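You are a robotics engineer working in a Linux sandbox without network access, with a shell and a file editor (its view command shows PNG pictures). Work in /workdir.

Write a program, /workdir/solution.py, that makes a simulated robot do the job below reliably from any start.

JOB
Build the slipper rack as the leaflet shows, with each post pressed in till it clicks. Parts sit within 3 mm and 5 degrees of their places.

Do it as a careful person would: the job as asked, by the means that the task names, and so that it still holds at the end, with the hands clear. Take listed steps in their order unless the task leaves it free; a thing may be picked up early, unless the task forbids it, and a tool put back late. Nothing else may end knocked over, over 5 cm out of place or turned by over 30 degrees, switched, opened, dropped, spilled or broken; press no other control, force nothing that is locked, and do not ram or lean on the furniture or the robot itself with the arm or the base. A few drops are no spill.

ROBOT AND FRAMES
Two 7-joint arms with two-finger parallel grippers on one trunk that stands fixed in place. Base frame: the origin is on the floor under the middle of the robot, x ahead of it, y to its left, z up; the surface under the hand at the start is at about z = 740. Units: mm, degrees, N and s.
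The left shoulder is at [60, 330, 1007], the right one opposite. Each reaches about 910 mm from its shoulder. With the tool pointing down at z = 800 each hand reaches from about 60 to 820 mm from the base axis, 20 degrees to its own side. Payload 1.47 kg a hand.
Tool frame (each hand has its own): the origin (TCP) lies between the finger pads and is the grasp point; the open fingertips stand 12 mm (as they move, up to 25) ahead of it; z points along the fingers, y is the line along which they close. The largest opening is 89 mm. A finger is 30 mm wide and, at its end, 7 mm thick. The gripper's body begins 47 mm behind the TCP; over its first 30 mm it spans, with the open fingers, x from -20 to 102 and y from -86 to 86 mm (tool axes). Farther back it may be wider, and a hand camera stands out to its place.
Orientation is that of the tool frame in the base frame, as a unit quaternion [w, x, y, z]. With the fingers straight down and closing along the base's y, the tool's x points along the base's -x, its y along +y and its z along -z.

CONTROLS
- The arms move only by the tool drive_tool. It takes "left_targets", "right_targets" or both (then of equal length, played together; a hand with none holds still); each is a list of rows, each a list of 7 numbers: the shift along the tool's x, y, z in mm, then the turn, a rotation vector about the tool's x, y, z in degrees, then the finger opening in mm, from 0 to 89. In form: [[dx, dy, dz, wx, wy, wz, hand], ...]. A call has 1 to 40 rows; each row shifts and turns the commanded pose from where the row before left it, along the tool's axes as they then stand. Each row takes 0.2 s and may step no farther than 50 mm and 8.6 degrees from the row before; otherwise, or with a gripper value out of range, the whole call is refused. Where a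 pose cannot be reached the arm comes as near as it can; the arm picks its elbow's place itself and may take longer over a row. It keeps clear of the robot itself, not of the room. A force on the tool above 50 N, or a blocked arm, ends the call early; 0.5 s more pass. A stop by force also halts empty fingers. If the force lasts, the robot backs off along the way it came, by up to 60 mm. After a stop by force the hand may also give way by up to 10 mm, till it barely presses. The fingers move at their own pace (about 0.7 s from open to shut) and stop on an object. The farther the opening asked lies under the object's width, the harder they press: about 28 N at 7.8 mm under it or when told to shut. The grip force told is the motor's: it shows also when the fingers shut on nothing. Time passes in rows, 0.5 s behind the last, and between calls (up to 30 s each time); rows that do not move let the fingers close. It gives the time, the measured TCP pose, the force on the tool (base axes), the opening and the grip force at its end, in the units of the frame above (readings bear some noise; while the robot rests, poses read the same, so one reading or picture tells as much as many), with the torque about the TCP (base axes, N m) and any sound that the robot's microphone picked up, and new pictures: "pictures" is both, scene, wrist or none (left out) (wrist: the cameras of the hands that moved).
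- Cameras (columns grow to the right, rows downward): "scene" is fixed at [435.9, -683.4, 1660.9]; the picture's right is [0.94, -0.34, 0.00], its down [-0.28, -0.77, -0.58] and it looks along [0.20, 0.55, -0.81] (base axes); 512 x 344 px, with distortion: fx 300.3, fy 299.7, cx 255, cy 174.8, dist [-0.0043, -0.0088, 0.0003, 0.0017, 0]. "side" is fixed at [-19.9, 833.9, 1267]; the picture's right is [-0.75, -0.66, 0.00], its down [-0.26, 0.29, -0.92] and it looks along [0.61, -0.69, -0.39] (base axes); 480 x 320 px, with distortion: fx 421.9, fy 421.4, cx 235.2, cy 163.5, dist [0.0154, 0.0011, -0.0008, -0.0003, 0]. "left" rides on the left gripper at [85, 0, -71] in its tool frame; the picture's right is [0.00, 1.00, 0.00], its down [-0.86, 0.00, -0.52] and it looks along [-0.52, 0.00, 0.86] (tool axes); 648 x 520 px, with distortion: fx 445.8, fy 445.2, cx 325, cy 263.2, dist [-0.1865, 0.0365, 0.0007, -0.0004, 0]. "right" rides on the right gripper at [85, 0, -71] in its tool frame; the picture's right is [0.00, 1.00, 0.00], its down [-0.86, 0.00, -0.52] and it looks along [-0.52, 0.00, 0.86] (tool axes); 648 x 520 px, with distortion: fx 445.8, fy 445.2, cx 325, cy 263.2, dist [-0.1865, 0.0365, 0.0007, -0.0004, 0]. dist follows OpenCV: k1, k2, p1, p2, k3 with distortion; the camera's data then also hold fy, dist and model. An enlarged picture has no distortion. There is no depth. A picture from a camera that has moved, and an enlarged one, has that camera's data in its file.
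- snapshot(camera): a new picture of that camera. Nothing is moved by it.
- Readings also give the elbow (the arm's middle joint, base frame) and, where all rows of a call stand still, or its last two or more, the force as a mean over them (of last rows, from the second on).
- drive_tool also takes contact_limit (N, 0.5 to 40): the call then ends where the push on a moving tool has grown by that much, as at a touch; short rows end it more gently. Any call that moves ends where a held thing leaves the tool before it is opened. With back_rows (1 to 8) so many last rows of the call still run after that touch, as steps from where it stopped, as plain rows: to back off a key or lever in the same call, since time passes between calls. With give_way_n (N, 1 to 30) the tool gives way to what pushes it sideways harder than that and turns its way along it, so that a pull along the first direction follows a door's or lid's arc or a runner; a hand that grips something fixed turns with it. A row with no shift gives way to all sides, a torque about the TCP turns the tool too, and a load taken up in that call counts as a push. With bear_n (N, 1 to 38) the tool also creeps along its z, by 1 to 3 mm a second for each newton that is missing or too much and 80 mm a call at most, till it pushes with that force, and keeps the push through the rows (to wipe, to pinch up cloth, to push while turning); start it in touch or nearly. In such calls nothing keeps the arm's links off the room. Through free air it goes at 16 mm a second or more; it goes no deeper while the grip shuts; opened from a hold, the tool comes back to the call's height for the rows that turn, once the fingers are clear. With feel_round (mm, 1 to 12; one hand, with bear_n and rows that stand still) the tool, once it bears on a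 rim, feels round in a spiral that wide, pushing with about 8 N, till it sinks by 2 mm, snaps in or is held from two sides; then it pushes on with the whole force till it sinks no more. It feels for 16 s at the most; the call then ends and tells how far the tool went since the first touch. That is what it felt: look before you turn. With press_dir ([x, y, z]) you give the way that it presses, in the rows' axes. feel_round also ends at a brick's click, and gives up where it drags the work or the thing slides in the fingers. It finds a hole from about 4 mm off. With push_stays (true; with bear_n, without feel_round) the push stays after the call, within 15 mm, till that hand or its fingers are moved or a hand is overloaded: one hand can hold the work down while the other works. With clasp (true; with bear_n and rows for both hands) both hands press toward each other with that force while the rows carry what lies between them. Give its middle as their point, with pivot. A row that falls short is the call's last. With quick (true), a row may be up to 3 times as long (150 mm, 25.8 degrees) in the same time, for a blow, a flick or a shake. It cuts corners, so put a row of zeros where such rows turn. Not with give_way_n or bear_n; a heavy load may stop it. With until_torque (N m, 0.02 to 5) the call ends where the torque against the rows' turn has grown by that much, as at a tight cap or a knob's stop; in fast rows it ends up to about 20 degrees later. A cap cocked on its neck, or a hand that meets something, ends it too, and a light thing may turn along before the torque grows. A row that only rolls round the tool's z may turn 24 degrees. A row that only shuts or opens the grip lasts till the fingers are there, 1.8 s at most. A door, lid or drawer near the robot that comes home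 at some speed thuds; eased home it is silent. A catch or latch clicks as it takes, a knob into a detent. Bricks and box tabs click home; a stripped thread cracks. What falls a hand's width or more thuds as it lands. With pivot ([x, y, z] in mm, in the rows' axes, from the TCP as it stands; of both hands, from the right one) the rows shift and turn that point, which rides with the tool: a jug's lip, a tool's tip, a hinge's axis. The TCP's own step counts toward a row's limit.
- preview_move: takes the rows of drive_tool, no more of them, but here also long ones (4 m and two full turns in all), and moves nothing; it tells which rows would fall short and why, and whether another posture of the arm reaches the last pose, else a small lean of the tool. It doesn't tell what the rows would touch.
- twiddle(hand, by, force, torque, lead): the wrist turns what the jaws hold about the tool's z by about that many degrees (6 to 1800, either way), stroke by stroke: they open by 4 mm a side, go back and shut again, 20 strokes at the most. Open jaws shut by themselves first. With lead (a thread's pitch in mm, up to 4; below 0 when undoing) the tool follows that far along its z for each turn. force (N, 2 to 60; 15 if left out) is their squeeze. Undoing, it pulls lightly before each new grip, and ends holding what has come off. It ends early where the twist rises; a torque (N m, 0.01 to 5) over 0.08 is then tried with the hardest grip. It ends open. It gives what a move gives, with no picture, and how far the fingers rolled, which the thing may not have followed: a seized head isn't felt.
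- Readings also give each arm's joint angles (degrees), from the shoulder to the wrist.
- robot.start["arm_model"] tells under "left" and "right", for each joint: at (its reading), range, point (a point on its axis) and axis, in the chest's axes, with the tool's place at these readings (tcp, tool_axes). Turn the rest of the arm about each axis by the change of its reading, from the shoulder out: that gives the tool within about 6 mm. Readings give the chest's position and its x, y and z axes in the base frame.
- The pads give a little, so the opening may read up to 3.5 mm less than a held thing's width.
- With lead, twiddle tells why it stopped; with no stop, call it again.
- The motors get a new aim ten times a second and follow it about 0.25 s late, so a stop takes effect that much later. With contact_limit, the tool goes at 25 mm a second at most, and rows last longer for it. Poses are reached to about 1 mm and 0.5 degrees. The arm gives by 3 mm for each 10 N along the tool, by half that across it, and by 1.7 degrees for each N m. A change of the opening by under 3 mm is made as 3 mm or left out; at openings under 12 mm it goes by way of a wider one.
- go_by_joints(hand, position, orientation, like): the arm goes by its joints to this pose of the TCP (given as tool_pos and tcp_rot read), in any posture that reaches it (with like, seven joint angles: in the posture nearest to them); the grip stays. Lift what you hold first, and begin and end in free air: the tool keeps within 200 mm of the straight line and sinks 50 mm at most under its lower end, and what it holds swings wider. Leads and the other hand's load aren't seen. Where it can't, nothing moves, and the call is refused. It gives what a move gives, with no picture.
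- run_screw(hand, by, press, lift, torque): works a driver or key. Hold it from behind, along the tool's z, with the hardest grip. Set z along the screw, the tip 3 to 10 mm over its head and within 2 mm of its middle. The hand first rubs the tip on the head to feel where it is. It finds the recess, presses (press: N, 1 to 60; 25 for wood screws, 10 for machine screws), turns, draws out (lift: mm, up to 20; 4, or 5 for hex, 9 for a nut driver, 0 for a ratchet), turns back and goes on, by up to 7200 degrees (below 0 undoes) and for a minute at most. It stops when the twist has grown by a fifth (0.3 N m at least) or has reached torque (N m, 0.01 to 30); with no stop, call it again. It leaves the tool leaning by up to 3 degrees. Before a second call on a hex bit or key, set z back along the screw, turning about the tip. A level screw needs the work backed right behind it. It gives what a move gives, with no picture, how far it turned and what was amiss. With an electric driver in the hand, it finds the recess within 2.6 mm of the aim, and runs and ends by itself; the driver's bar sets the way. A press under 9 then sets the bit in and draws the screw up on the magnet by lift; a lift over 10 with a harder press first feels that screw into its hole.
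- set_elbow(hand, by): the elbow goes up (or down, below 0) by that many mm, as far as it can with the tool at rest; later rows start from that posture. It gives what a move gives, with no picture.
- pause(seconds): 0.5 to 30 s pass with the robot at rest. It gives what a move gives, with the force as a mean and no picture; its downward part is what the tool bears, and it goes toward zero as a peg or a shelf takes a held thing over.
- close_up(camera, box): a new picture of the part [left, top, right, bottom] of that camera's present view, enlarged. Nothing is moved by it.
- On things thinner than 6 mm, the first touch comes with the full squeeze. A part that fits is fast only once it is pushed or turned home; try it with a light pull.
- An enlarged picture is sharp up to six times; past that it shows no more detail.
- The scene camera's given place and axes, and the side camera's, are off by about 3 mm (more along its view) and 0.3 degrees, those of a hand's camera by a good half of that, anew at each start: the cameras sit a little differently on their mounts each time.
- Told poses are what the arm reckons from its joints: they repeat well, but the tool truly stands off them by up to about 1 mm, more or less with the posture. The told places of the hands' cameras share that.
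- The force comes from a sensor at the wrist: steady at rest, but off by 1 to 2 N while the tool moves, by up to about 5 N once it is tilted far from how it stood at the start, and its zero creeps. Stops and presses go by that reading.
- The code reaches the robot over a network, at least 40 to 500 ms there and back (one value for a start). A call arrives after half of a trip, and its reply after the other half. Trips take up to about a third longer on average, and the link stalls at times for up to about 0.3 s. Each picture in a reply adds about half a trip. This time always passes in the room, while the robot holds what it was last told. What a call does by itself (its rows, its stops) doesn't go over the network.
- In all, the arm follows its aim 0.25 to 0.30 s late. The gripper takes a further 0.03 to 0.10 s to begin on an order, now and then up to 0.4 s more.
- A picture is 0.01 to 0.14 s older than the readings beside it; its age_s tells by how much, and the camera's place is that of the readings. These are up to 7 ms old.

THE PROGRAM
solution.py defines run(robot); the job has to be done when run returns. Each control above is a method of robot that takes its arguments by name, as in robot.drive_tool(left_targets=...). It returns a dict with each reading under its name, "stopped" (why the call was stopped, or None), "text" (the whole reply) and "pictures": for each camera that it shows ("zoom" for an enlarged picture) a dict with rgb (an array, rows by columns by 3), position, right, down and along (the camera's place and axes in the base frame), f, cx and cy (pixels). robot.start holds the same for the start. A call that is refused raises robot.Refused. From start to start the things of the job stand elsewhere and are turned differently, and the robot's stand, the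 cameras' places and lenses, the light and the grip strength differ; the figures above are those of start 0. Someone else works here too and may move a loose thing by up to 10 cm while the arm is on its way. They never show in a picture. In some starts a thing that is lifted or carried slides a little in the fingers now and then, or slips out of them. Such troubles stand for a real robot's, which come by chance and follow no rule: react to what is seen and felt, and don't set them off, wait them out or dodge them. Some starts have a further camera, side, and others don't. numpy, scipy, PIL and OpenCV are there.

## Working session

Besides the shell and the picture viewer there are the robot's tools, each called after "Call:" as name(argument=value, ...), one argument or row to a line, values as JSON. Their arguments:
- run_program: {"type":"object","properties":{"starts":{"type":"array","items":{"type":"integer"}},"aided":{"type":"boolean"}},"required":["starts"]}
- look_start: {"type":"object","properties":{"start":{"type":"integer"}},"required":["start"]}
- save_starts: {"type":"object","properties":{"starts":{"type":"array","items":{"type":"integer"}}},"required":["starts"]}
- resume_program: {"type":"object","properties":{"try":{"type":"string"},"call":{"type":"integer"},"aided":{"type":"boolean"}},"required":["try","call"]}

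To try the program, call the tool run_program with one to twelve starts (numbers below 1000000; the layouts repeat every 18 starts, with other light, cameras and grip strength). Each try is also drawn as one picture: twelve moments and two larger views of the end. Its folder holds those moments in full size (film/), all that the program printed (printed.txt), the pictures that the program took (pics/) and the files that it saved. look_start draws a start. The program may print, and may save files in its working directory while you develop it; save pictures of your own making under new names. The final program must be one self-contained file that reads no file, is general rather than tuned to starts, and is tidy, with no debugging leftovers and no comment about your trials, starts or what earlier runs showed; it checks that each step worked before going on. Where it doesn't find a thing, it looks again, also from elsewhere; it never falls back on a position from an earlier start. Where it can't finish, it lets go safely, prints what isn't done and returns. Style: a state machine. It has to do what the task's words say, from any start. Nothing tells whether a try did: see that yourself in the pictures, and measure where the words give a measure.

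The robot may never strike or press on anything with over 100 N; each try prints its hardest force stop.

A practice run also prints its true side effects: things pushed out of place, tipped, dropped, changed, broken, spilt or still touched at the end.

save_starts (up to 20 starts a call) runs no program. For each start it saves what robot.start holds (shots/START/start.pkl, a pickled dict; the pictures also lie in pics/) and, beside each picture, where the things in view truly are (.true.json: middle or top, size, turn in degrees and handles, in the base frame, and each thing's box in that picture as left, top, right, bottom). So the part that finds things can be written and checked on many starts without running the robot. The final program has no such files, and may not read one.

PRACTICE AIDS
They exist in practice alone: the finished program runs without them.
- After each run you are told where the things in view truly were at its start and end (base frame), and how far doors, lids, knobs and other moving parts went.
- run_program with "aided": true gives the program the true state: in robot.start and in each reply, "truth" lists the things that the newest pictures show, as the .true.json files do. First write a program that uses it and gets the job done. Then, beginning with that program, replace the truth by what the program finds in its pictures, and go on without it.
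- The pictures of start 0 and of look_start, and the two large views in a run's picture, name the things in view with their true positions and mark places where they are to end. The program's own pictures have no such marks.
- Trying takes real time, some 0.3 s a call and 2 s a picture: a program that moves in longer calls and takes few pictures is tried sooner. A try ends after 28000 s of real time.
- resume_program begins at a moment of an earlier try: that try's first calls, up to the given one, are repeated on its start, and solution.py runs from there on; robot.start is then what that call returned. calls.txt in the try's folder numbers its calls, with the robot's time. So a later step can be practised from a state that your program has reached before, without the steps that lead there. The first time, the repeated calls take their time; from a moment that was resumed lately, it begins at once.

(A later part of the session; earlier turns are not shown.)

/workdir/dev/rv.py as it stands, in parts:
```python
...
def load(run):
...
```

View /workdir/v/a.png

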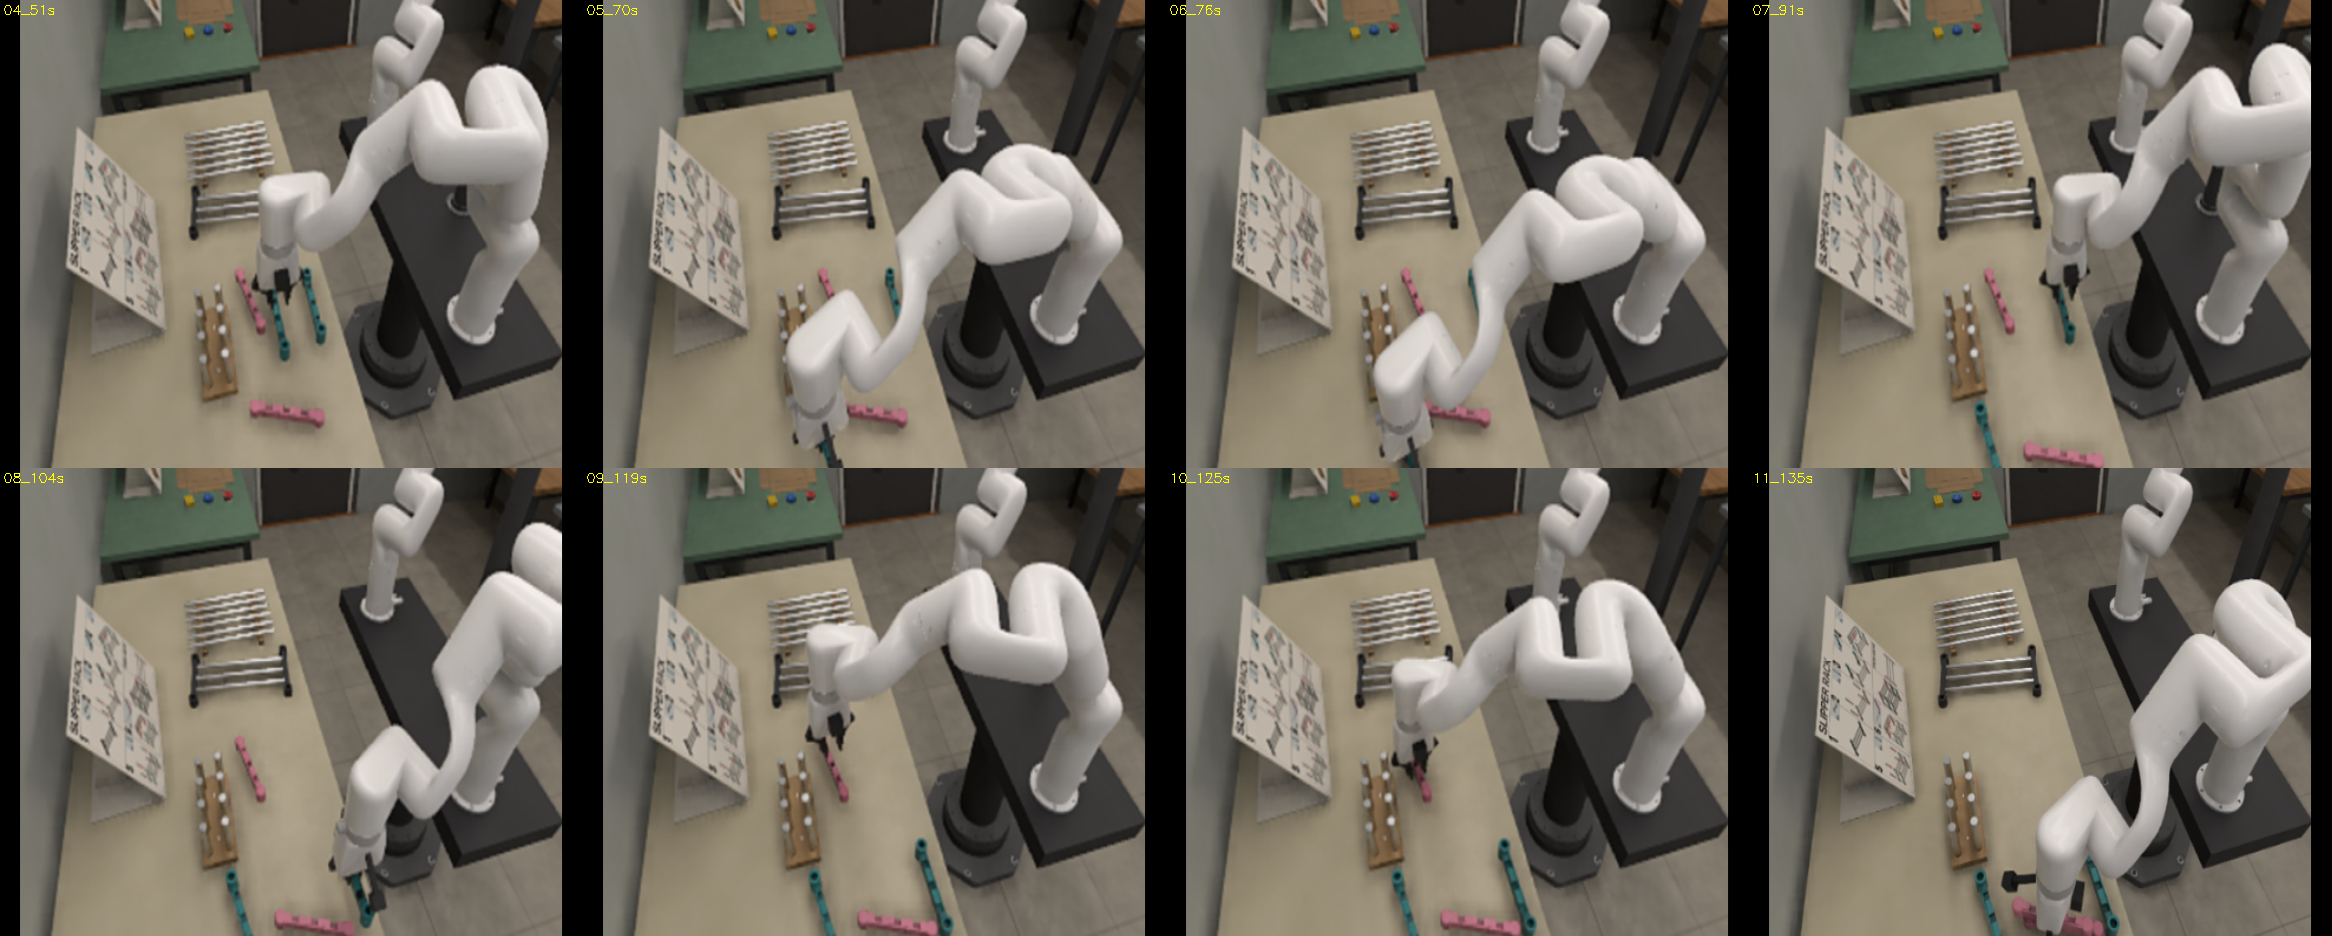

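```bash
cd /workdir && cut -c1-420 runs/017_start27/log.txt | head -8; python - <<'E'
import pickle
d=pickle.load(open('/workdir/shots/0/start.pkl','rb'))['arm_model']['left']
for j in d['joints'] if 'joints' in d else []: print(j)
print({k:v for k,v in d.items() if k!='joints'})
E
sed -n '/> align t 5[5-9]/,$p' runs/016_start26/log.txt | cut -c1-150 | head -24
```

```text
> align t 0 call 93
    #94 l n25 [601.1 -63.7 992.3] h-46.3 l9.8 F [-0.1 -0.1 -0.2] w 18.7 j7 16 el 1135 ['left hand out of reach, approached as far as the arm can: row 18 (row 18: joint 1 at its end (1 is at the shoulder); short by 31.0 mm and 1.0 degrees)'] [175.4, -63.6, -91.4, 66.2, -68.0, 90.0, 16.7]
    #95 l n11 [600.9 -66.1 987.7] h-46.3 l9.7 F [ 0.2 -0.1 -0.2] w 18.7 j7 17 el 1129 ['left hand out of reach, approached as far as the arm can: row 1 (row 1: joint 1 at its end (1 is at the shoulder); short by 10.0 mm and 0.0 degrees)'] [175.6, -65.3, -89.6, 66.3, -70.2, 90.9, 17.3]
    #96 l n10 [600.4 -68.6 983.7] h-46.3 l10.3 F [ 0.   0.  -0.2] w 18.7 j7 17 el 1127 ['left hand out of reach, approached as far as the arm can: row 1 (row 1: joint 1 at its end (1 is at the shoulder); short by 11.0 mm and 0.0 degrees)'] [175.0, -65.7, -89.5, 67.5, -70.4, 89.7, 17.8]
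the left hand cannot get to its goal
{'left': {'at': [-15.08, 7.94, -24.83, 93.88, 3.45, 78.91, 139.63], 'range': [[-175.0, 175.0], [-116.0, 118.0], [-175.0, 175.0], [-3.0, 181.0], [-175.0, 175.0], [-95.0, 178.0], [-175.0, 175.0]], 'point': [[60.0, 330.0, 0.0], [60.0, 330.0, 0.0], [99.1, 340.5, 290.2], [138.9, 374.1, 283.6], [409.4, 597.8, 293.8], [409.4, 597.8, 293.8], [467.4, 647.0, 196.8]], 'axis': [[0.0, 0.0, -1.0], [-0.2602, 0.9656, 0.0], [-0.1333,
{'at': [-12.45, 7.87, -25.02, 96.21, 3.53, 76.6, 141.99], 'range': [[-175.0, 175.0], [-116.0, 118.0], [-175.0, 175.0], [-3.0, 181.0], [-175.0, 175.0], [-95.0, 178.0], [-175.0, 175.0]], 'point': [[60.0, 330.0, 0.0], [60.0, 330.0, 0.0], [99.2, 338.7, 290.2], [140.4, 370.5, 283.7], [419.8, 583.3, 280.0], [419.8, 583.3, 280.0], [479.8, 630.1, 183.1]], 'axis': [[0.0, 0.0, -1.0], [-0.2156, 0.9765, 0.0], [-0.1337, -0.0295, -0.9906], [-0.6044, 0.7945, 0.0579], [-0.7662, -0.5997, 0.2306], [-0.6167, 0.7872, -0.002], [-0.0022, 0.0009, 1.0]], 'slides': [False, False, False, False, False, False, False], 'tcp': [480.1, 629.9, 33.3], 'tool_axes': [[-1.0, -0.0011, -0.0022], [-0.0011, 1.0, -0.0009], [0.0022, -0.0009, -1.0]]}
> align t 562.9 call 254
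    #255 l n23 [ 506.2 -133.6  998.4] h-40.9 l0.3 F [ 0.   0.1 -0.7] w 18.8 j7 -9 el 1190 
    #256 l n2 [ 504.9 -133.1  998.7] h-40.9 l0.3 F [ 0.1 -0.1 -0.6] w 18.8 j7 -9 el 1191 
    #257 l n2 [ 504.9 -133.1  998.5] h-40.9 l0.3 F [ 0.1 -0.1 -0.6] w 18.8 j7 -9 el 1191 
   fit v[40] post cap+black [-0.1  0.  -0.5 -0.1 -0.  -0.  -0.3] share 0.62 n 37 [ 504.7 -132.6  998.3] h-40.9 l0.3
   fit v[40] base black+teal+pink+cap [ 1.9 -1.2  0.   0.   0.  -2.4 -0.4] share 0.55 n 130 [ 529.1 -106.8  866. ] h51.7 l0.0
> insert t 570.3 call 257
    #258 l n5 [ 528.8 -107.4  993.9] h-43.3 l0.3 F [-0.1 -0.1 -0.5] w 18.8 j7 -14 el 1192 
    #259 l n4 [ 528.8 -106.6  987.5] h-43.3 l0.3 F [-0.3  0.1 -0.7] w 18.8 j7 -14 el 1194 
    #260 l n14 [ 529.6 -107.3  967.5] h-43.3 l0.2 F [ 0.  -0.1  0.1] w 18.8 j7 -15 el 1191 ['stopped in row 14 (left hand): the force on the tool chan
    #261 l n1 [ 529.6 -107.3  967.4] h-43.3 l0.2 F [-0.1  0.2 -0.3] w 31.6 j7 -15 el 1191 
    #262 l n4 [ 529.5 -106.8 1012.6] h-43.3 l0.2 F [ 0.   0.1 -0.3] w 31.6 j7 -13 el 1191 
> press t 579.7 call 262
    #263 l n5 [ 537.  -114.1 1026.9] h-42.8 l10.0 F [ 0.   0.  -0.3] w 0.0 j7 -14 el 1223 
    #264 l n2 [ 536.2 -113.4 1017. ] h-43.3 l10.3 F [ 0.1 -0.1 -0.3] w 0.0 j7 -15 el 1225 
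    #265 l n13 [ 537.2 -114.5 1006.1] h-42.8 l9.9 F [-0.1  0.2  0.4] w 0.0 j7 -15 el 1221 ['stopped in row 13 (left hand): the force on the tool chang
    #266 l n5 [ 538.6 -114.1 1005. ] h-42.8 l10.5 F [-1.9  0.9 24.4] w 0.0 j7 -15 el 1221 ['heard: snap']
    #267 l n6 [ 536.8 -114.4 1004.9] h-42.8 l9.0 F [ 1.4 -0.6  2.2] w 0.0 j7 -15 el 1219 
    #268 l n3 [ 536.7 -113.9 1029.1] h-42.8 l9.0 F [ 0.1 -0.1 -0.3] w 0.0 j7 -14 el 1219 
> choose t 590.1 call 268
> locate t 590.1 call 268 post [720.8 370.  743. ] -> [-150.   75.  126.]
    #269 l n24 [720.6 371.  897.9] h-44.8 l0.1 F [-0.2  0.  -0.4] w 31.9 j7 -64 el 1161 
    #270 l n2 [720.7 371.  898.2] h-44.8 l0.1 F [-0.3  0.1 -0.4] w 31.9 j7 -64 el 1161 
   fit v[41] holder wood+cap [ 0.5  0.3  0.   0.   0.   0.2 -1. ] share 0.77 n 326 [720.5 370.5 743. ] h90.1 l0.0
```

```bash
cd /workdir && ls && wc -l src/*.py dev/*.py
```

```text
build.py
dev
mont.py
pics
resume.py
runs
shots
solution.py
src
start0
summ.py
v
   219 src/a_geometry.py
    99 src/b_parts.py
   252 src/c_vision.py
   159 src/d_finding.py
   218 src/e_arm.py
   162 src/f_planning.py
   338 src/g_builder.py
     1 dev/_resume.py
    72 dev/devlog.py
    59 dev/e9.py
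    20 dev/lay.py
    53 dev/lib0.py
    52 dev/lib1.py
    21 dev/off.py
    29 dev/rv.py
  1447 dev/sol.py
    10 dev/t1.py
    14 dev/t10.py
    16 dev/t11.py
    11 dev/t12.py
    13 dev/t13.py
    13 dev/t2.py
    21 dev/t3.py
    22 dev/t4.py
    32 dev/t5.py
    15 dev/t6.py
     7 dev/t7.py
    33 dev/t8.py
    12 dev/t9.py
    36 dev/tools.py
     9 dev/vw.py
     4 dev/x1.py
  3469 total
```

```bash
cd /workdir && cat src/a_geometry.py src/b_parts.py src/c_vision.py
```

```text
"""Builds the slipper rack in the leaflet's order.

The left hand sets posts and side pieces, the right hand lays rods. Parts are found by fitting
their outlines to the hand cameras' pictures; each joint is pressed until it clicks.
Units are mm, degrees and N, in the robot's base frame unless said otherwise.
"""
import functools
import itertools

import cv2
import numpy as np
from scipy.optimize import least_squares
from scipy.spatial.transform import Rotation

# ---------------------------------------------------------------------------------------------
# Geometry
# ---------------------------------------------------------------------------------------------

X, Y, Z = np.eye(3)


def turn(vector):
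    return Rotation.from_rotvec(vector, degrees=True).as_matrix()


def turn_vector(matrix):
    return Rotation.from_matrix(matrix).as_rotvec(degrees=True)


def wrap(angle, period=360):
    return (angle + period / 2) % period - period / 2


def direction(angle):
    angle = np.radians(angle)
    return np.stack([np.cos(angle), np.sin(angle), 0 * angle], -1)


def bearing(vector):
    return np.degrees(np.arctan2(vector[1], vector[0]))


def length(vector):
    return np.linalg.norm(vector, axis=-1)


def unit(vector):
    return vector / np.maximum(length(vector), 1e-9)[..., None]


def angle_between(a, b):
    return np.degrees(np.arctan2(length(np.cross(a, b)), np.dot(a, b)))


def turn_onto(a, b):
    """The smallest turn that lays direction a onto direction b, as a rotation vector."""
    return unit(np.cross(a, b)) * angle_between(a, b)


class Pose:
    """A rigid transform; `pose @ other` chains poses or maps points."""

    def __init__(self, p=(0, 0, 0), R=np.eye(3)):
        self.p, self.R = np.array(p, float), R

    def __matmul__(self, other):
        if isinstance(other, Pose):
            return Pose(self.R @ other.p + self.p, self.R @ other.R)
        return np.asarray(other, float) @ self.R.T + self.p

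    def inverse(self):
        return Pose(-self.R.T @ self.p, self.R.T)

    def shifted(self, shift):
        return Pose(self.p + shift, self.R)

    def changed(self, change):
        """Shifted by change[:3] and turned about its origin by change[3:], in the outer axes."""
        return Pose(self.p + change[:3], turn(change[3:]) @ self.R)

    @property
    def yaw(self):
        return bearing(self.R[:, 0])


def level(p, yaw=0.0):
    return Pose(p, turn(yaw * Z))


def spread(low, high, spacing):
    """Points at the middles of equal stretches of about this spacing."""
    count = max(1, int(round((high - low) / spacing)))
    return low + (np.arange(count) + 0.5) * (high - low) / count


def span(half, spacing):
    return np.linspace(-half, half, int(np.ceil(2 * half / spacing)) + 1)


def grid(*axes):
    return np.stack(np.meshgrid(*axes, indexing="ij"), -1).reshape(-1, len(axes))


def slab(origin, rays, half):
    with np.errstate(divide="ignore", invalid="ignore"):
        a, b = (-half - origin) / rays, (half - origin) / rays
    return np.fmin(a, b), np.fmax(a, b)


class Box:
    def __init__(self, xs, ys, zs, colour=None):
        bounds = np.array([xs, ys, zs], float)
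        self.pose, self.half = Pose(bounds.mean(1)), np.ptp(bounds, axis=1) / 2
        self.colour = colour

    def distance(self, points):
        over = np.abs(points - self.pose.p) - self.half
        return length(np.maximum(over, 0)) + np.minimum(over.max(-1), 0)

    def entry(self, eye, rays):
        """How far each ray goes before it enters the solid; infinite where it misses."""
        near, far = slab(eye - self.pose.p, rays, self.half)
        near, far = near.max(1), far.min(1)
        return np.where((near < far) & (far > 0), near, np.inf)

    def edges(self, eye, spacing):
        """Points on the edges, with the edges' directions."""
        points, tangents = [], []
        for axis, half in enumerate(self.half):
            axes = [[-h, h] for h in self.half]
            axes[axis] = spread(-half, half, spacing)
            points.append(grid(*axes))
            tangents.append(np.tile(np.eye(3)[axis], (len(points[-1]), 1)))
        return self.pose @ np.vstack(points), np.vstack(tangents)

    def skin(self, spacing):
        points = grid(*(span(h, spacing) for h in self.half))
        return self.pose @ points[(np.abs(points) > self.half - 1e-6).any(1)]


class Cylinder:
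    def __init__(self, start, end, radius, colour=None):
        start, end = np.array(start, float), np.array(end, float)
        self.pose = Pose((start + end) / 2, turn(turn_onto(Z, end - start)))
        self.half, self.radius, self.colour = length(end - start) / 2, radius, colour

    def distance(self, points):
        local = (points - self.pose.p) @ self.pose.R
        side, end = length(local[..., :2]) - self.radius, np.abs(local[..., 2]) - self.half
        return np.hypot(np.maximum(side, 0), np.maximum(end, 0)) + np.minimum(np.maximum(side, end), 0)

    def entry(self, eye, rays):
        """How far each ray goes before it enters the solid; infinite where it misses."""
        eye, rays = (eye - self.pose.p) @ self.pose.R, rays @ self.pose.R
        a, b = (rays[:, :2] ** 2).sum(1) + 1e-12, rays[:, :2] @ eye[:2]
        square = b * b - a * (eye[:2] @ eye[:2] - self.radius ** 2)
        root = np.sqrt(np.maximum(square, 0))
        near, far = slab(eye[2], rays[:, 2], self.half)
        near, far = np.maximum(near, (-b - root) / a), np.minimum(far, (-b + root) / a)
        return np.where((near < far) & (far > 0), near, np.inf)

    def edges(self, eye, spacing):
        """Points on the rims and on the flanks as seen from the eye, with their directions."""
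        eye = (eye - self.pose.p) @ self.pose.R
        angles = spread(0, 2 * np.pi, spacing / self.radius)
        graze = np.arccos(min(1.0, self.radius / max(length(eye[:2]), 1e-6)))
        rims = grid(angles, [-self.half, self.half])
        flanks = grid(np.arctan2(eye[1], eye[0]) + np.array([-graze, graze]),
                      spread(-self.half, self.half, 2 * spacing))
        round_rims = np.c_[-np.sin(rims[:, 0]), np.cos(rims[:, 0]), np.zeros(len(rims))]
        tangents = np.vstack([round_rims, np.tile(Z, (len(flanks), 1))])
        return self.at(np.vstack([rims, flanks])), tangents @ self.pose.R.T

    def skin(self, spacing):
        return self.at(grid(np.radians(np.arange(0, 360, 45)), span(self.half, spacing)))

    def at(self, angle_and_height):
        angle, height = angle_and_height.T
        return self.pose @ np.c_[self.radius * np.cos(angle), self.radius * np.sin(angle), height]


class Shape:
    """A union of solids, in its own frame."""

    def __init__(self, name, solids):
        self.name, self.solids = name, solids
        self.colours = {solid.colour for solid in solids}
        self.skin = np.vstack([solid.skin(9.0) for solid in solids])

    def distance(self, points):
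        return np.min([solid.distance(points) for solid in self.solids], axis=0)

    def entry(self, eye, rays):
        return np.min([solid.entry(eye, rays) for solid in self.solids], axis=0)


class Body:
    """A shape at a pose."""

    def __init__(self, shape, pose):
        self.shape, self.pose = shape, pose

    def skin(self):
        return self.pose @ self.shape.skin

    def distance(self, points):
        return self.shape.distance(self.pose.inverse() @ points)

    def moved(self, motion):
        return Body(self.shape, motion @ self.pose)

    def entry(self, eye, rays):
        return self.shape.entry(self.pose.inverse() @ eye, rays @ self.pose.R)


def skins(bodies):
    return np.vstack([np.zeros((0, 3)), *(body.skin() for body in bodies)])


# ---------------------------------------------------------------------------------------------
# The parts. A part's z points up as it stands in the rack, and its x runs along its length.
# ---------------------------------------------------------------------------------------------

TABLE_Z = 740.0
HALF_LENGTH, HALF_WIDTH = 150.0, 75.0       # from the rack's middle to its posts
BOSS_RADIUS = 13.5
BASE_HEIGHT, BASE_ROD_HEIGHT = 26.0, 15.0
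POST_LENGTH, PEG_LENGTH = 112.0, 17.0
TEAL_HEIGHT, BAR_HEIGHT = 42.0, 28.0
POST_IN_SIDE = 20.0                         # how deep a post's top sits in a side piece
ROD_HALF, ROD_RADIUS = 154.0, 6.5
SHINE_RADIUS = 3.8                          # a rod's flanks mirror the table, so only this much of it stands out
ROD_IN_SIDE = 23.5                          # height of a rod's axis over a side piece's underside
NOTCHES = (-40.0, 0.0, 40.0)
SIGNS = (-1, 1)


def upright(x, y, low, high, radius, colour):
    return Cylinder((x, y, low), (x, y, high), radius, colour)


def side_piece(colour, boss):
    """Its origin is under its middle, and its notches open towards +y. A boss is a list of heights and radii."""
    blocks = [(-64, -47.5), (-32.5, -7.5), (7.5, 32.5), (47.5, 64)]
    return Shape(colour, [upright(s * HALF_WIDTH, 0, 0, *size, colour) for s in SIGNS for size in boss]
                 + [Box((-64, 64), (-8.5, -4.8), (5, BAR_HEIGHT), colour),
                    Box((-64, 64), (-8.5, 8.5), (5, ROD_IN_SIDE - ROD_RADIUS), colour)]
                 + [Box(xs, (-8.5, 8.5), (5, BAR_HEIGHT), colour) for xs in blocks])


CORNERS = [(sx * HALF_LENGTH, sy * HALF_WIDTH) for sx in SIGNS for sy in SIGNS]
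BASE = Shape("base", [upright(x, y, 0, BASE_HEIGHT, BOSS_RADIUS, "black") for x, y in CORNERS]
             + [upright(x, y, 0, 8, 14.5, "black") for x, y in CORNERS]
             + [Box((s * HALF_LENGTH - 8, s * HALF_LENGTH + 8), (-64, 64), (6, 24), "black") for s in SIGNS]
             + [Cylinder((-142, y, BASE_ROD_HEIGHT), (142, y, BASE_ROD_HEIGHT), ROD_RADIUS, None) for y in NOTCHES])
POST = Shape("post", [upright(0, 0, 0, 2, 5.5, "black"),
                      upright(0, 0, 2, PEG_LENGTH, 7.0, "black"),
                      upright(0, 0, PEG_LENGTH, PEG_LENGTH + 4, 9.5, "black"),
                      upright(0, 0, PEG_LENGTH + 4, POST_LENGTH - 1.2, 9.5, "steel"),
                      upright(0, 0, POST_LENGTH - 0.1, POST_LENGTH, 8.6, "cap")])
ROD = Shape("rod", [Cylinder((-ROD_HALF, 0, 0), (ROD_HALF, 0, 0), ROD_RADIUS)])
ROD_SHINE = Shape("rod", [Cylinder((-ROD_HALF, 0, 0), (ROD_HALF, 0, 0), SHINE_RADIUS, "steel")])
TEAL = side_piece("teal", [(TEAL_HEIGHT, BOSS_RADIUS)])
PINK = side_piece("pink", [(BAR_HEIGHT - 4, BOSS_RADIUS), (BAR_HEIGHT - 1, BOSS_RADIUS - 1.5)])
SIDE_PIECES = (TEAL, PINK)

HOLDER = Shape("holder", [Box((-100, 100), (-42, 42), (0, 22), "wood")])
HOLDER_SLOTS = [(x, y, 3.0) for x in (-75, -25, 25, 75) for y in (-25, 25)]
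CRADLE = Shape("cradle", [Box((s * 104 - 10, s * 104 + 10), (-125, 125), (0, 15)) for s in SIGNS])
CRADLE_SLOTS = [(0.0, y, 22.0) for y in (-100, -60, -20, 20, 60, 100)]
ROD_ROW = Shape("rods", [Cylinder((-ROD_HALF, y, z), (ROD_HALF, y, z), SHINE_RADIUS, "steel")
                         for _, y, z in CRADLE_SLOTS])

# For each part: the point that the fingers close on, how far before it the TCP stands, and its width there.
GRIPS = {BASE: ((0, 0, BASE_ROD_HEIGHT), 13, 13), POST: ((0, 0, POST_LENGTH - 22), 9, 19), ROD: ((0, 0, 0), 8, 13),
         TEAL: ((0, 0, 16), 12, 17), PINK: ((0, 0, 16), 12, 17)}
TOPS = {POST: POST_LENGTH, ROD: ROD_RADIUS, TEAL: BAR_HEIGHT, PINK: BAR_HEIGHT}
DEPTHS = {POST: PEG_LENGTH, ROD: BAR_HEIGHT - ROD_IN_SIDE + ROD_RADIUS, TEAL: POST_IN_SIDE, PINK: POST_IN_SIDE}


def tier(socket_top, side):
    """Three of the leaflet's steps: posts, side pieces and rods, each with its place in the base's frame."""
    foot = socket_top - PEG_LENGTH
    deck = foot + POST_LENGTH - POST_IN_SIDE
    return [[Body(POST, Pose((x, y, foot))) for x, y in CORNERS],
            [Body(side, level((s * HALF_LENGTH, 0, deck), s * 90)) for s in SIGNS],
            [Body(ROD, Pose((0, y, deck + ROD_IN_SIDE))) for y in NOTCHES]]


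LOWER_TIER = tier(BASE_HEIGHT, TEAL)
STEPS = LOWER_TIER + tier(LOWER_TIER[1][0].pose.p[2] + TEAL_HEIGHT, PINK)
PLACES = [place for step in STEPS for place in step]


def fingertip_reach(opening):
    """How far the fingertips stand ahead of the TCP."""
    return np.sqrt(55.0 ** 2 - (opening / 2 - 8.2) ** 2) - 29.6


def fingers(opening):
    tip, solids = fingertip_reach(opening), []
    for side in SIGNS:
        for out, zs in (((0, 7), (-17, 0)), ((0, 15), (-40, -17)), ((0, 27), (-52, -40)),
                        ((0, 42), (-62, -52)), ((0, 52), (-95, -62))):
            solids.append(Box((-16, 16), side * (opening / 2 + np.array(out)), tip + np.array(zs)))
    return solids


@functools.lru_cache(maxsize=None)
def hand_shape(opening):
    return Shape("hand", fingers(opening) + [
        Box((-32, 32), (-53, 53), (-150, -44)),         # body
        Box((-61, -30), (-20, 20), (-115, -76)),        # box on the body's back
        Box((73, 109), (-18, 18), (-97, -58)),          # camera
        Box((30, 85), (-6, 6), (-125, -85)),            # camera's strut
        Cylinder((0, 0, -295), (0, 0, -150), 46)])      # wrist


# ---------------------------------------------------------------------------------------------
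# Seeing
# ---------------------------------------------------------------------------------------------

CAMERA_MOUNT = Pose((85, 0, -71), turn(31.16 * -Y) @ turn(90 * Z))
CAMERA_SLANT = 31.0

# For each colour: weights for red, green and blue, the table being (1, 1, 1), and the weighted
# sum above which a pixel has the colour.
COLOURS = {"black": ((-0.33, -0.34, -0.33), -0.48),
           "teal": ((-1.0, 0.95, -0.27), -0.13),
           "pink": ((0.5, -1.0, 0.5), 0.14),
           "wood": ((1.0, 0.0, -1.0), 0.16),
           "steel": ((-0.5, -0.5, 1.0), 0.07),
           "cap": ((-0.3, -0.5, 1.0), 0.26)}


def colour_excess(image, colour):
    """How much each pixel has of a colour; above 0 where it has that colour."""
    weights, threshold = COLOURS[colour]
    return image @ np.float32(weights) - np.float32(threshold)


def table_colour(rgb):
    """The commonest colour among the picture's light, yellowish pixels."""
    pixels = cv2.blur(rgb.astype(np.float32), (5, 5))[::4, ::4].reshape(-1, 3) + 1
    light = pixels.mean(1)
    tint = np.log(pixels[:, [0, 2]] / pixels[:, 1:2])
    beige = (light > 0.7 * np.percentile(light, 90)) & (np.abs(tint[:, 0] - 0.05) < 0.15) & (tint[:, 1] < -0.04)
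    if beige.sum() < 50:
        return np.median(pixels, axis=0)
    pixels, tint = pixels[beige], tint[beige]
    return np.median(pixels[length(tint - np.median(tint, axis=0)) < 0.06], axis=0)


def sample(image, pixels):
    pixels = pixels.astype(np.float32)
    flat = pixels.reshape(-1, 2)
    width = 1024
    padded = np.zeros((-(-len(flat) // width) * width, 2), np.float32)
    padded[:len(flat)] = flat
    values = cv2.remap(image, padded.reshape(-1, width, 2), None, cv2.INTER_LINEAR, borderMode=cv2.BORDER_REPLICATE)
    return values.reshape(len(padded), -1)[:len(flat)].reshape(pixels.shape[:-1] + image.shape[2:])


class Calibration:
    """How a hand's camera sits off its told place, and how the hand is tilted against its told pose."""

    def __init__(self, change=np.zeros(8)):
        self.mount = CAMERA_MOUNT @ Pose().changed(change[:6])
        self.tilt = turn(np.r_[change[6:8], 0])

    def true(self, told):
        return Pose(told.p, self.tilt @ told.R)

    def told(self, true):
        return Pose(true.p, self.tilt.T @ true.R)


class View:
    """A hand camera's picture, with the hand's pose and what the fingers hide of it."""

    def __init__(self, picture, calibration, opening):
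        axes = np.array([picture[key] for key in ("right", "down", "along")], float).T
        self.told = Pose(picture["position"], Rotation.from_matrix(axes).as_matrix()) @ CAMERA_MOUNT.inverse()
        self.calibrate(calibration)
        self.focal = np.array([picture["f"], picture.get("fy", picture["f"])])
        self.centre = np.array([picture["cx"], picture["cy"]])
        self.distortion = np.array(picture.get("dist", np.zeros(5)), float)
        self.rgb = picture["rgb"]
        self.size = np.array(self.rgb.shape[1::-1])
        self.image = self.rgb.astype(np.float32) / table_colour(self.rgb).astype(np.float32)
        self.hidden = self.hidden_by_fingers(opening)
        self.channels = {}

    def calibrate(self, calibration):
        self.tool = calibration.true(self.told)
        self.camera = self.tool @ calibration.mount

    def project(self, points, camera=None):
        local = (camera or self.camera).inverse() @ points
        x, y = np.clip(np.moveaxis(local[..., :2] / np.maximum(local[..., 2:], 1e-3), -1, 0), -1.6, 1.6)
        k1, k2, p1, p2, k3 = self.distortion
        r2 = x * x + y * y
        gain = 1 + r2 * (k1 + r2 * (k2 + r2 * k3))
        bent = np.stack([x * gain + 2 * p1 * x * y + p2 * (r2 + 2 * x * x),
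                         y * gain + p1 * (r2 + 2 * y * y) + 2 * p2 * x * y], -1)
        return bent * self.focal + self.centre

    def rays(self, pixels):
        matrix = np.array([[self.focal[0], 0, self.centre[0]], [0, self.focal[1], self.centre[1]], [0, 0, 1]])
        flat = cv2.undistortPointsIter(np.array(pixels, float).reshape(-1, 1, 2), matrix, self.distortion,
                                       None, None, (cv2.TERM_CRITERIA_COUNT, 12, 0)).reshape(-1, 2)
        return unit(np.c_[flat, np.ones(len(flat))]) @ self.camera.R.T

    def hidden_by_fingers(self, opening):
        mask = np.zeros(self.rgb.shape[:2], np.uint8)
        for solid in fingers(opening):
            corners = solid.pose @ grid(*([-h - 1.5, h + 1.5] for h in solid.half))
            cv2.fillConvexPoly(mask, cv2.convexHull(self.project(self.tool @ corners).astype(np.int32)), 1)
        return mask.astype(np.float32)

    def shows(self, pixels, margin=3):
        inside = ((pixels >= margin) & (pixels < self.size - 1 - margin)).all(-1)
        return inside & (sample(self.hidden, pixels) < 0.01)

    def unblocked(self, points, blockers):
        """Which points no body stands in front of."""
        rays, free = unit(points - self.camera.p), np.ones(len(points), bool)
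        for body in blockers:
            free &= body.entry(self.camera.p, rays) > length(points - self.camera.p) - 2.0
        return free

    def channel(self, colour):
        if colour not in self.channels:
            self.channels[colour] = colour_excess(self.image, colour)
        return self.channels[colour]

    def outline(self, body, colour, blockers):
        """Visible points on the outline of a body's solids of one colour, with outward normals in the picture."""
        solids = [solid for solid in body.shape.solids if solid.colour == colour]
        eye = body.pose.inverse() @ self.camera.p
        spacing = np.clip(3.0 * length(eye) / self.focal[0], 0.8, 3.0)
        points, tangents = (np.vstack(part) for part in zip(*(solid.edges(eye, spacing) for solid in solids)))
        pixels = self.project(body.pose @ points)
        along = self.project(body.pose @ (points + 0.05 * tangents)) - pixels
        keep = self.shows(pixels) & (length(along) > 1e-4)
        points, pixels, normals = points[keep], pixels[keep], unit(along[keep])[:, ::-1] * (1, -1)
        if not len(points):
            return points, pixels, normals

        def covered(offset):
            rays = self.rays(pixels + offset * normals) @ body.pose.R
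            return np.isfinite(np.min([solid.entry(eye, rays) for solid in solids], axis=0))

        ahead, behind = covered(0.3), covered(-0.3)
        normals = normals * np.where(ahead, -1, 1)[:, None]
        keep = (ahead != behind) & ~covered(3.0) & self.shows(pixels + 4 * normals, 0)
        points, pixels, normals = points[keep], pixels[keep], normals[keep]
        keep = self.unblocked(body.pose @ points, [body, *blockers])
        return points[keep], pixels[keep], normals[keep]

    def nearest_edges(self, colour, pixels, normals, reach):
        """How far along each normal the colour ends, and whether it clearly does so."""
        steps = np.arange(-reach - 2, reach + 2.01, 0.5)
        path = pixels[:, None] + steps[:, None] * normals[:, None]
        profile = cv2.GaussianBlur(sample(self.channel(colour), path), (5, 1), 1.0)
        inner, outer = profile[:, :-8], profile[:, 8:]
        drop = profile[:, 2:-6] - profile[:, 6:-2]
        fitting = (inner > -0.02) & (outer < 0.6 * inner + 0.02) & self.shows(path[:, 8:], 0)
        best = np.argmax(drop * fitting * (1 - 0.4 * (steps[4:-4] / reach) ** 2), axis=1)
        best = np.clip(best, 1, drop.shape[1] - 2)
        rows = np.arange(len(best))
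        before, peak, after = (drop[rows, best + k] for k in (-1, 0, 1))
        fraction = np.clip(0.5 * (before - after) / np.minimum(before - 2 * peak + after, -1e-6), -1, 1)
        return steps[4:-4][best] + 0.5 * fraction, fitting[rows, best] & (peak > 0.035)


class Edges:
    """A body's outline in one view, matched to the picture's edges."""

    def __init__(self, view, body, colour, blockers, reach):
        self.view = view
        points, pixels, normals = view.outline(body, colour, blockers)
        self.expected = len(points)
        offsets, found = np.zeros(0), np.zeros(0, bool)
        if self.expected:
            offsets, found = view.nearest_edges(colour, pixels, normals, reach)
        self.points, self.normals = body.pose @ points[found], normals[found]
        self.pixels = pixels[found] + offsets[found, None] * self.normals
        self.doubt = np.hypot(0.65, 0.15 * view.focal[0] / length(self.points - view.camera.p))

    def misses(self, motion, bloom=0.0, camera=None):
        """How far the edges lie off the outline once the body has moved so, as a multiple of their doubt."""
        outside = ((self.pixels - self.view.project(motion @ self.points, camera)) * self.normals).sum(1)
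        return (outside - bloom) / self.doubt


def solve(misses, spreads, first, worth):
    """The change that makes the misses least, given how far each of its numbers may be off (0: not at all).

    Neighbouring edges err together, so all of them count only as much as `worth` independent ones.
    """
    spreads = np.array(spreads, float)
    free = spreads > 0

    def expand(scaled):
        change = np.zeros(len(spreads))
        change[free] = scaled * spreads[free]
        return change

    def cost(scaled):
        miss = misses(expand(scaled))
        weight = min(1.0, worth / max(1, len(miss)))
        return np.r_[np.sign(miss) * np.sqrt(weight * np.log1p((miss / cost.scale) ** 2)), scaled]

    scaled = first[free] / spreads[free]
    for cost.scale in (4.0, 1.0):
        scaled = least_squares(cost, scaled, method="lm", max_nfev=40 * len(scaled)).x
    return expand(scaled)


class Fit:
    """The pose at which a rigid group of bodies matches the views best.

    The bodies stand where they are thought to be, and so does `frame`, which rides with them. `spreads` tells
    how far they may be shifted and turned from there, along and about the frame's axes.
    """

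    def __init__(self, views, bodies, colours, frame, spreads, blockers=(), reach=10):
        def motion(change):
            return frame @ Pose().changed(change[:6]) @ frame.inverse()

        def misses(change):
            further = motion(change) @ self.motion.inverse()
            return np.concatenate([edge.misses(further, change[6]) for edge in self.edges])

        self.motion, self.change = Pose(), np.zeros(7)
        for search in (reach, reach / 2 + 1, 4, 3):
            moved = [body.moved(self.motion) for body in bodies]
            self.edges = [Edges(view, body, colour, [*moved, *blockers], search)
                          for view in views for body in moved for colour in colours if colour in body.shape.colours]
            self.change = solve(misses, [*spreads, 0.4], self.change, 60)
            self.matched = int((np.abs(misses(self.change)) < 1.8).sum())
            self.motion = motion(self.change)
        self.pose = self.motion @ frame
        self.share = self.matched / max(1, sum(edge.expected for edge in self.edges))

    def good(self, share=0.6, matched=40):
        return self.share >= share and self.matched >= matched


def calibrate(views, base):
    """A hand's calibration from several views of the base, and the share of the edges that it explains."""
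    def base_at(change):
        return base.changed(np.r_[change[8:10], 0, 0, 0, change[10]])

    def misses(change):
        trial, motion = Calibration(change), base_at(change) @ pose.inverse()
        return np.concatenate([edge.misses(motion, change[11], trial.true(edge.view.told) @ trial.mount)
                               for edge in edges])

    change = np.zeros(12)
    for search in (14, 8, 6, 4, 3):
        pose = base_at(change)
        for view in views:
            view.calibrate(Calibration(change))
        edges = [Edges(view, Body(BASE, pose), "black", (), search) for view in views]
        change = solve(misses, [1, 1, 1, 0.1, 0.1, 0.1, 0.2, 0.2, 5, 5, 2, 0.2], change, 2000)
    return Calibration(change), (np.abs(misses(change)) < 2.2).sum() / max(1, sum(edge.expected for edge in edges))
```

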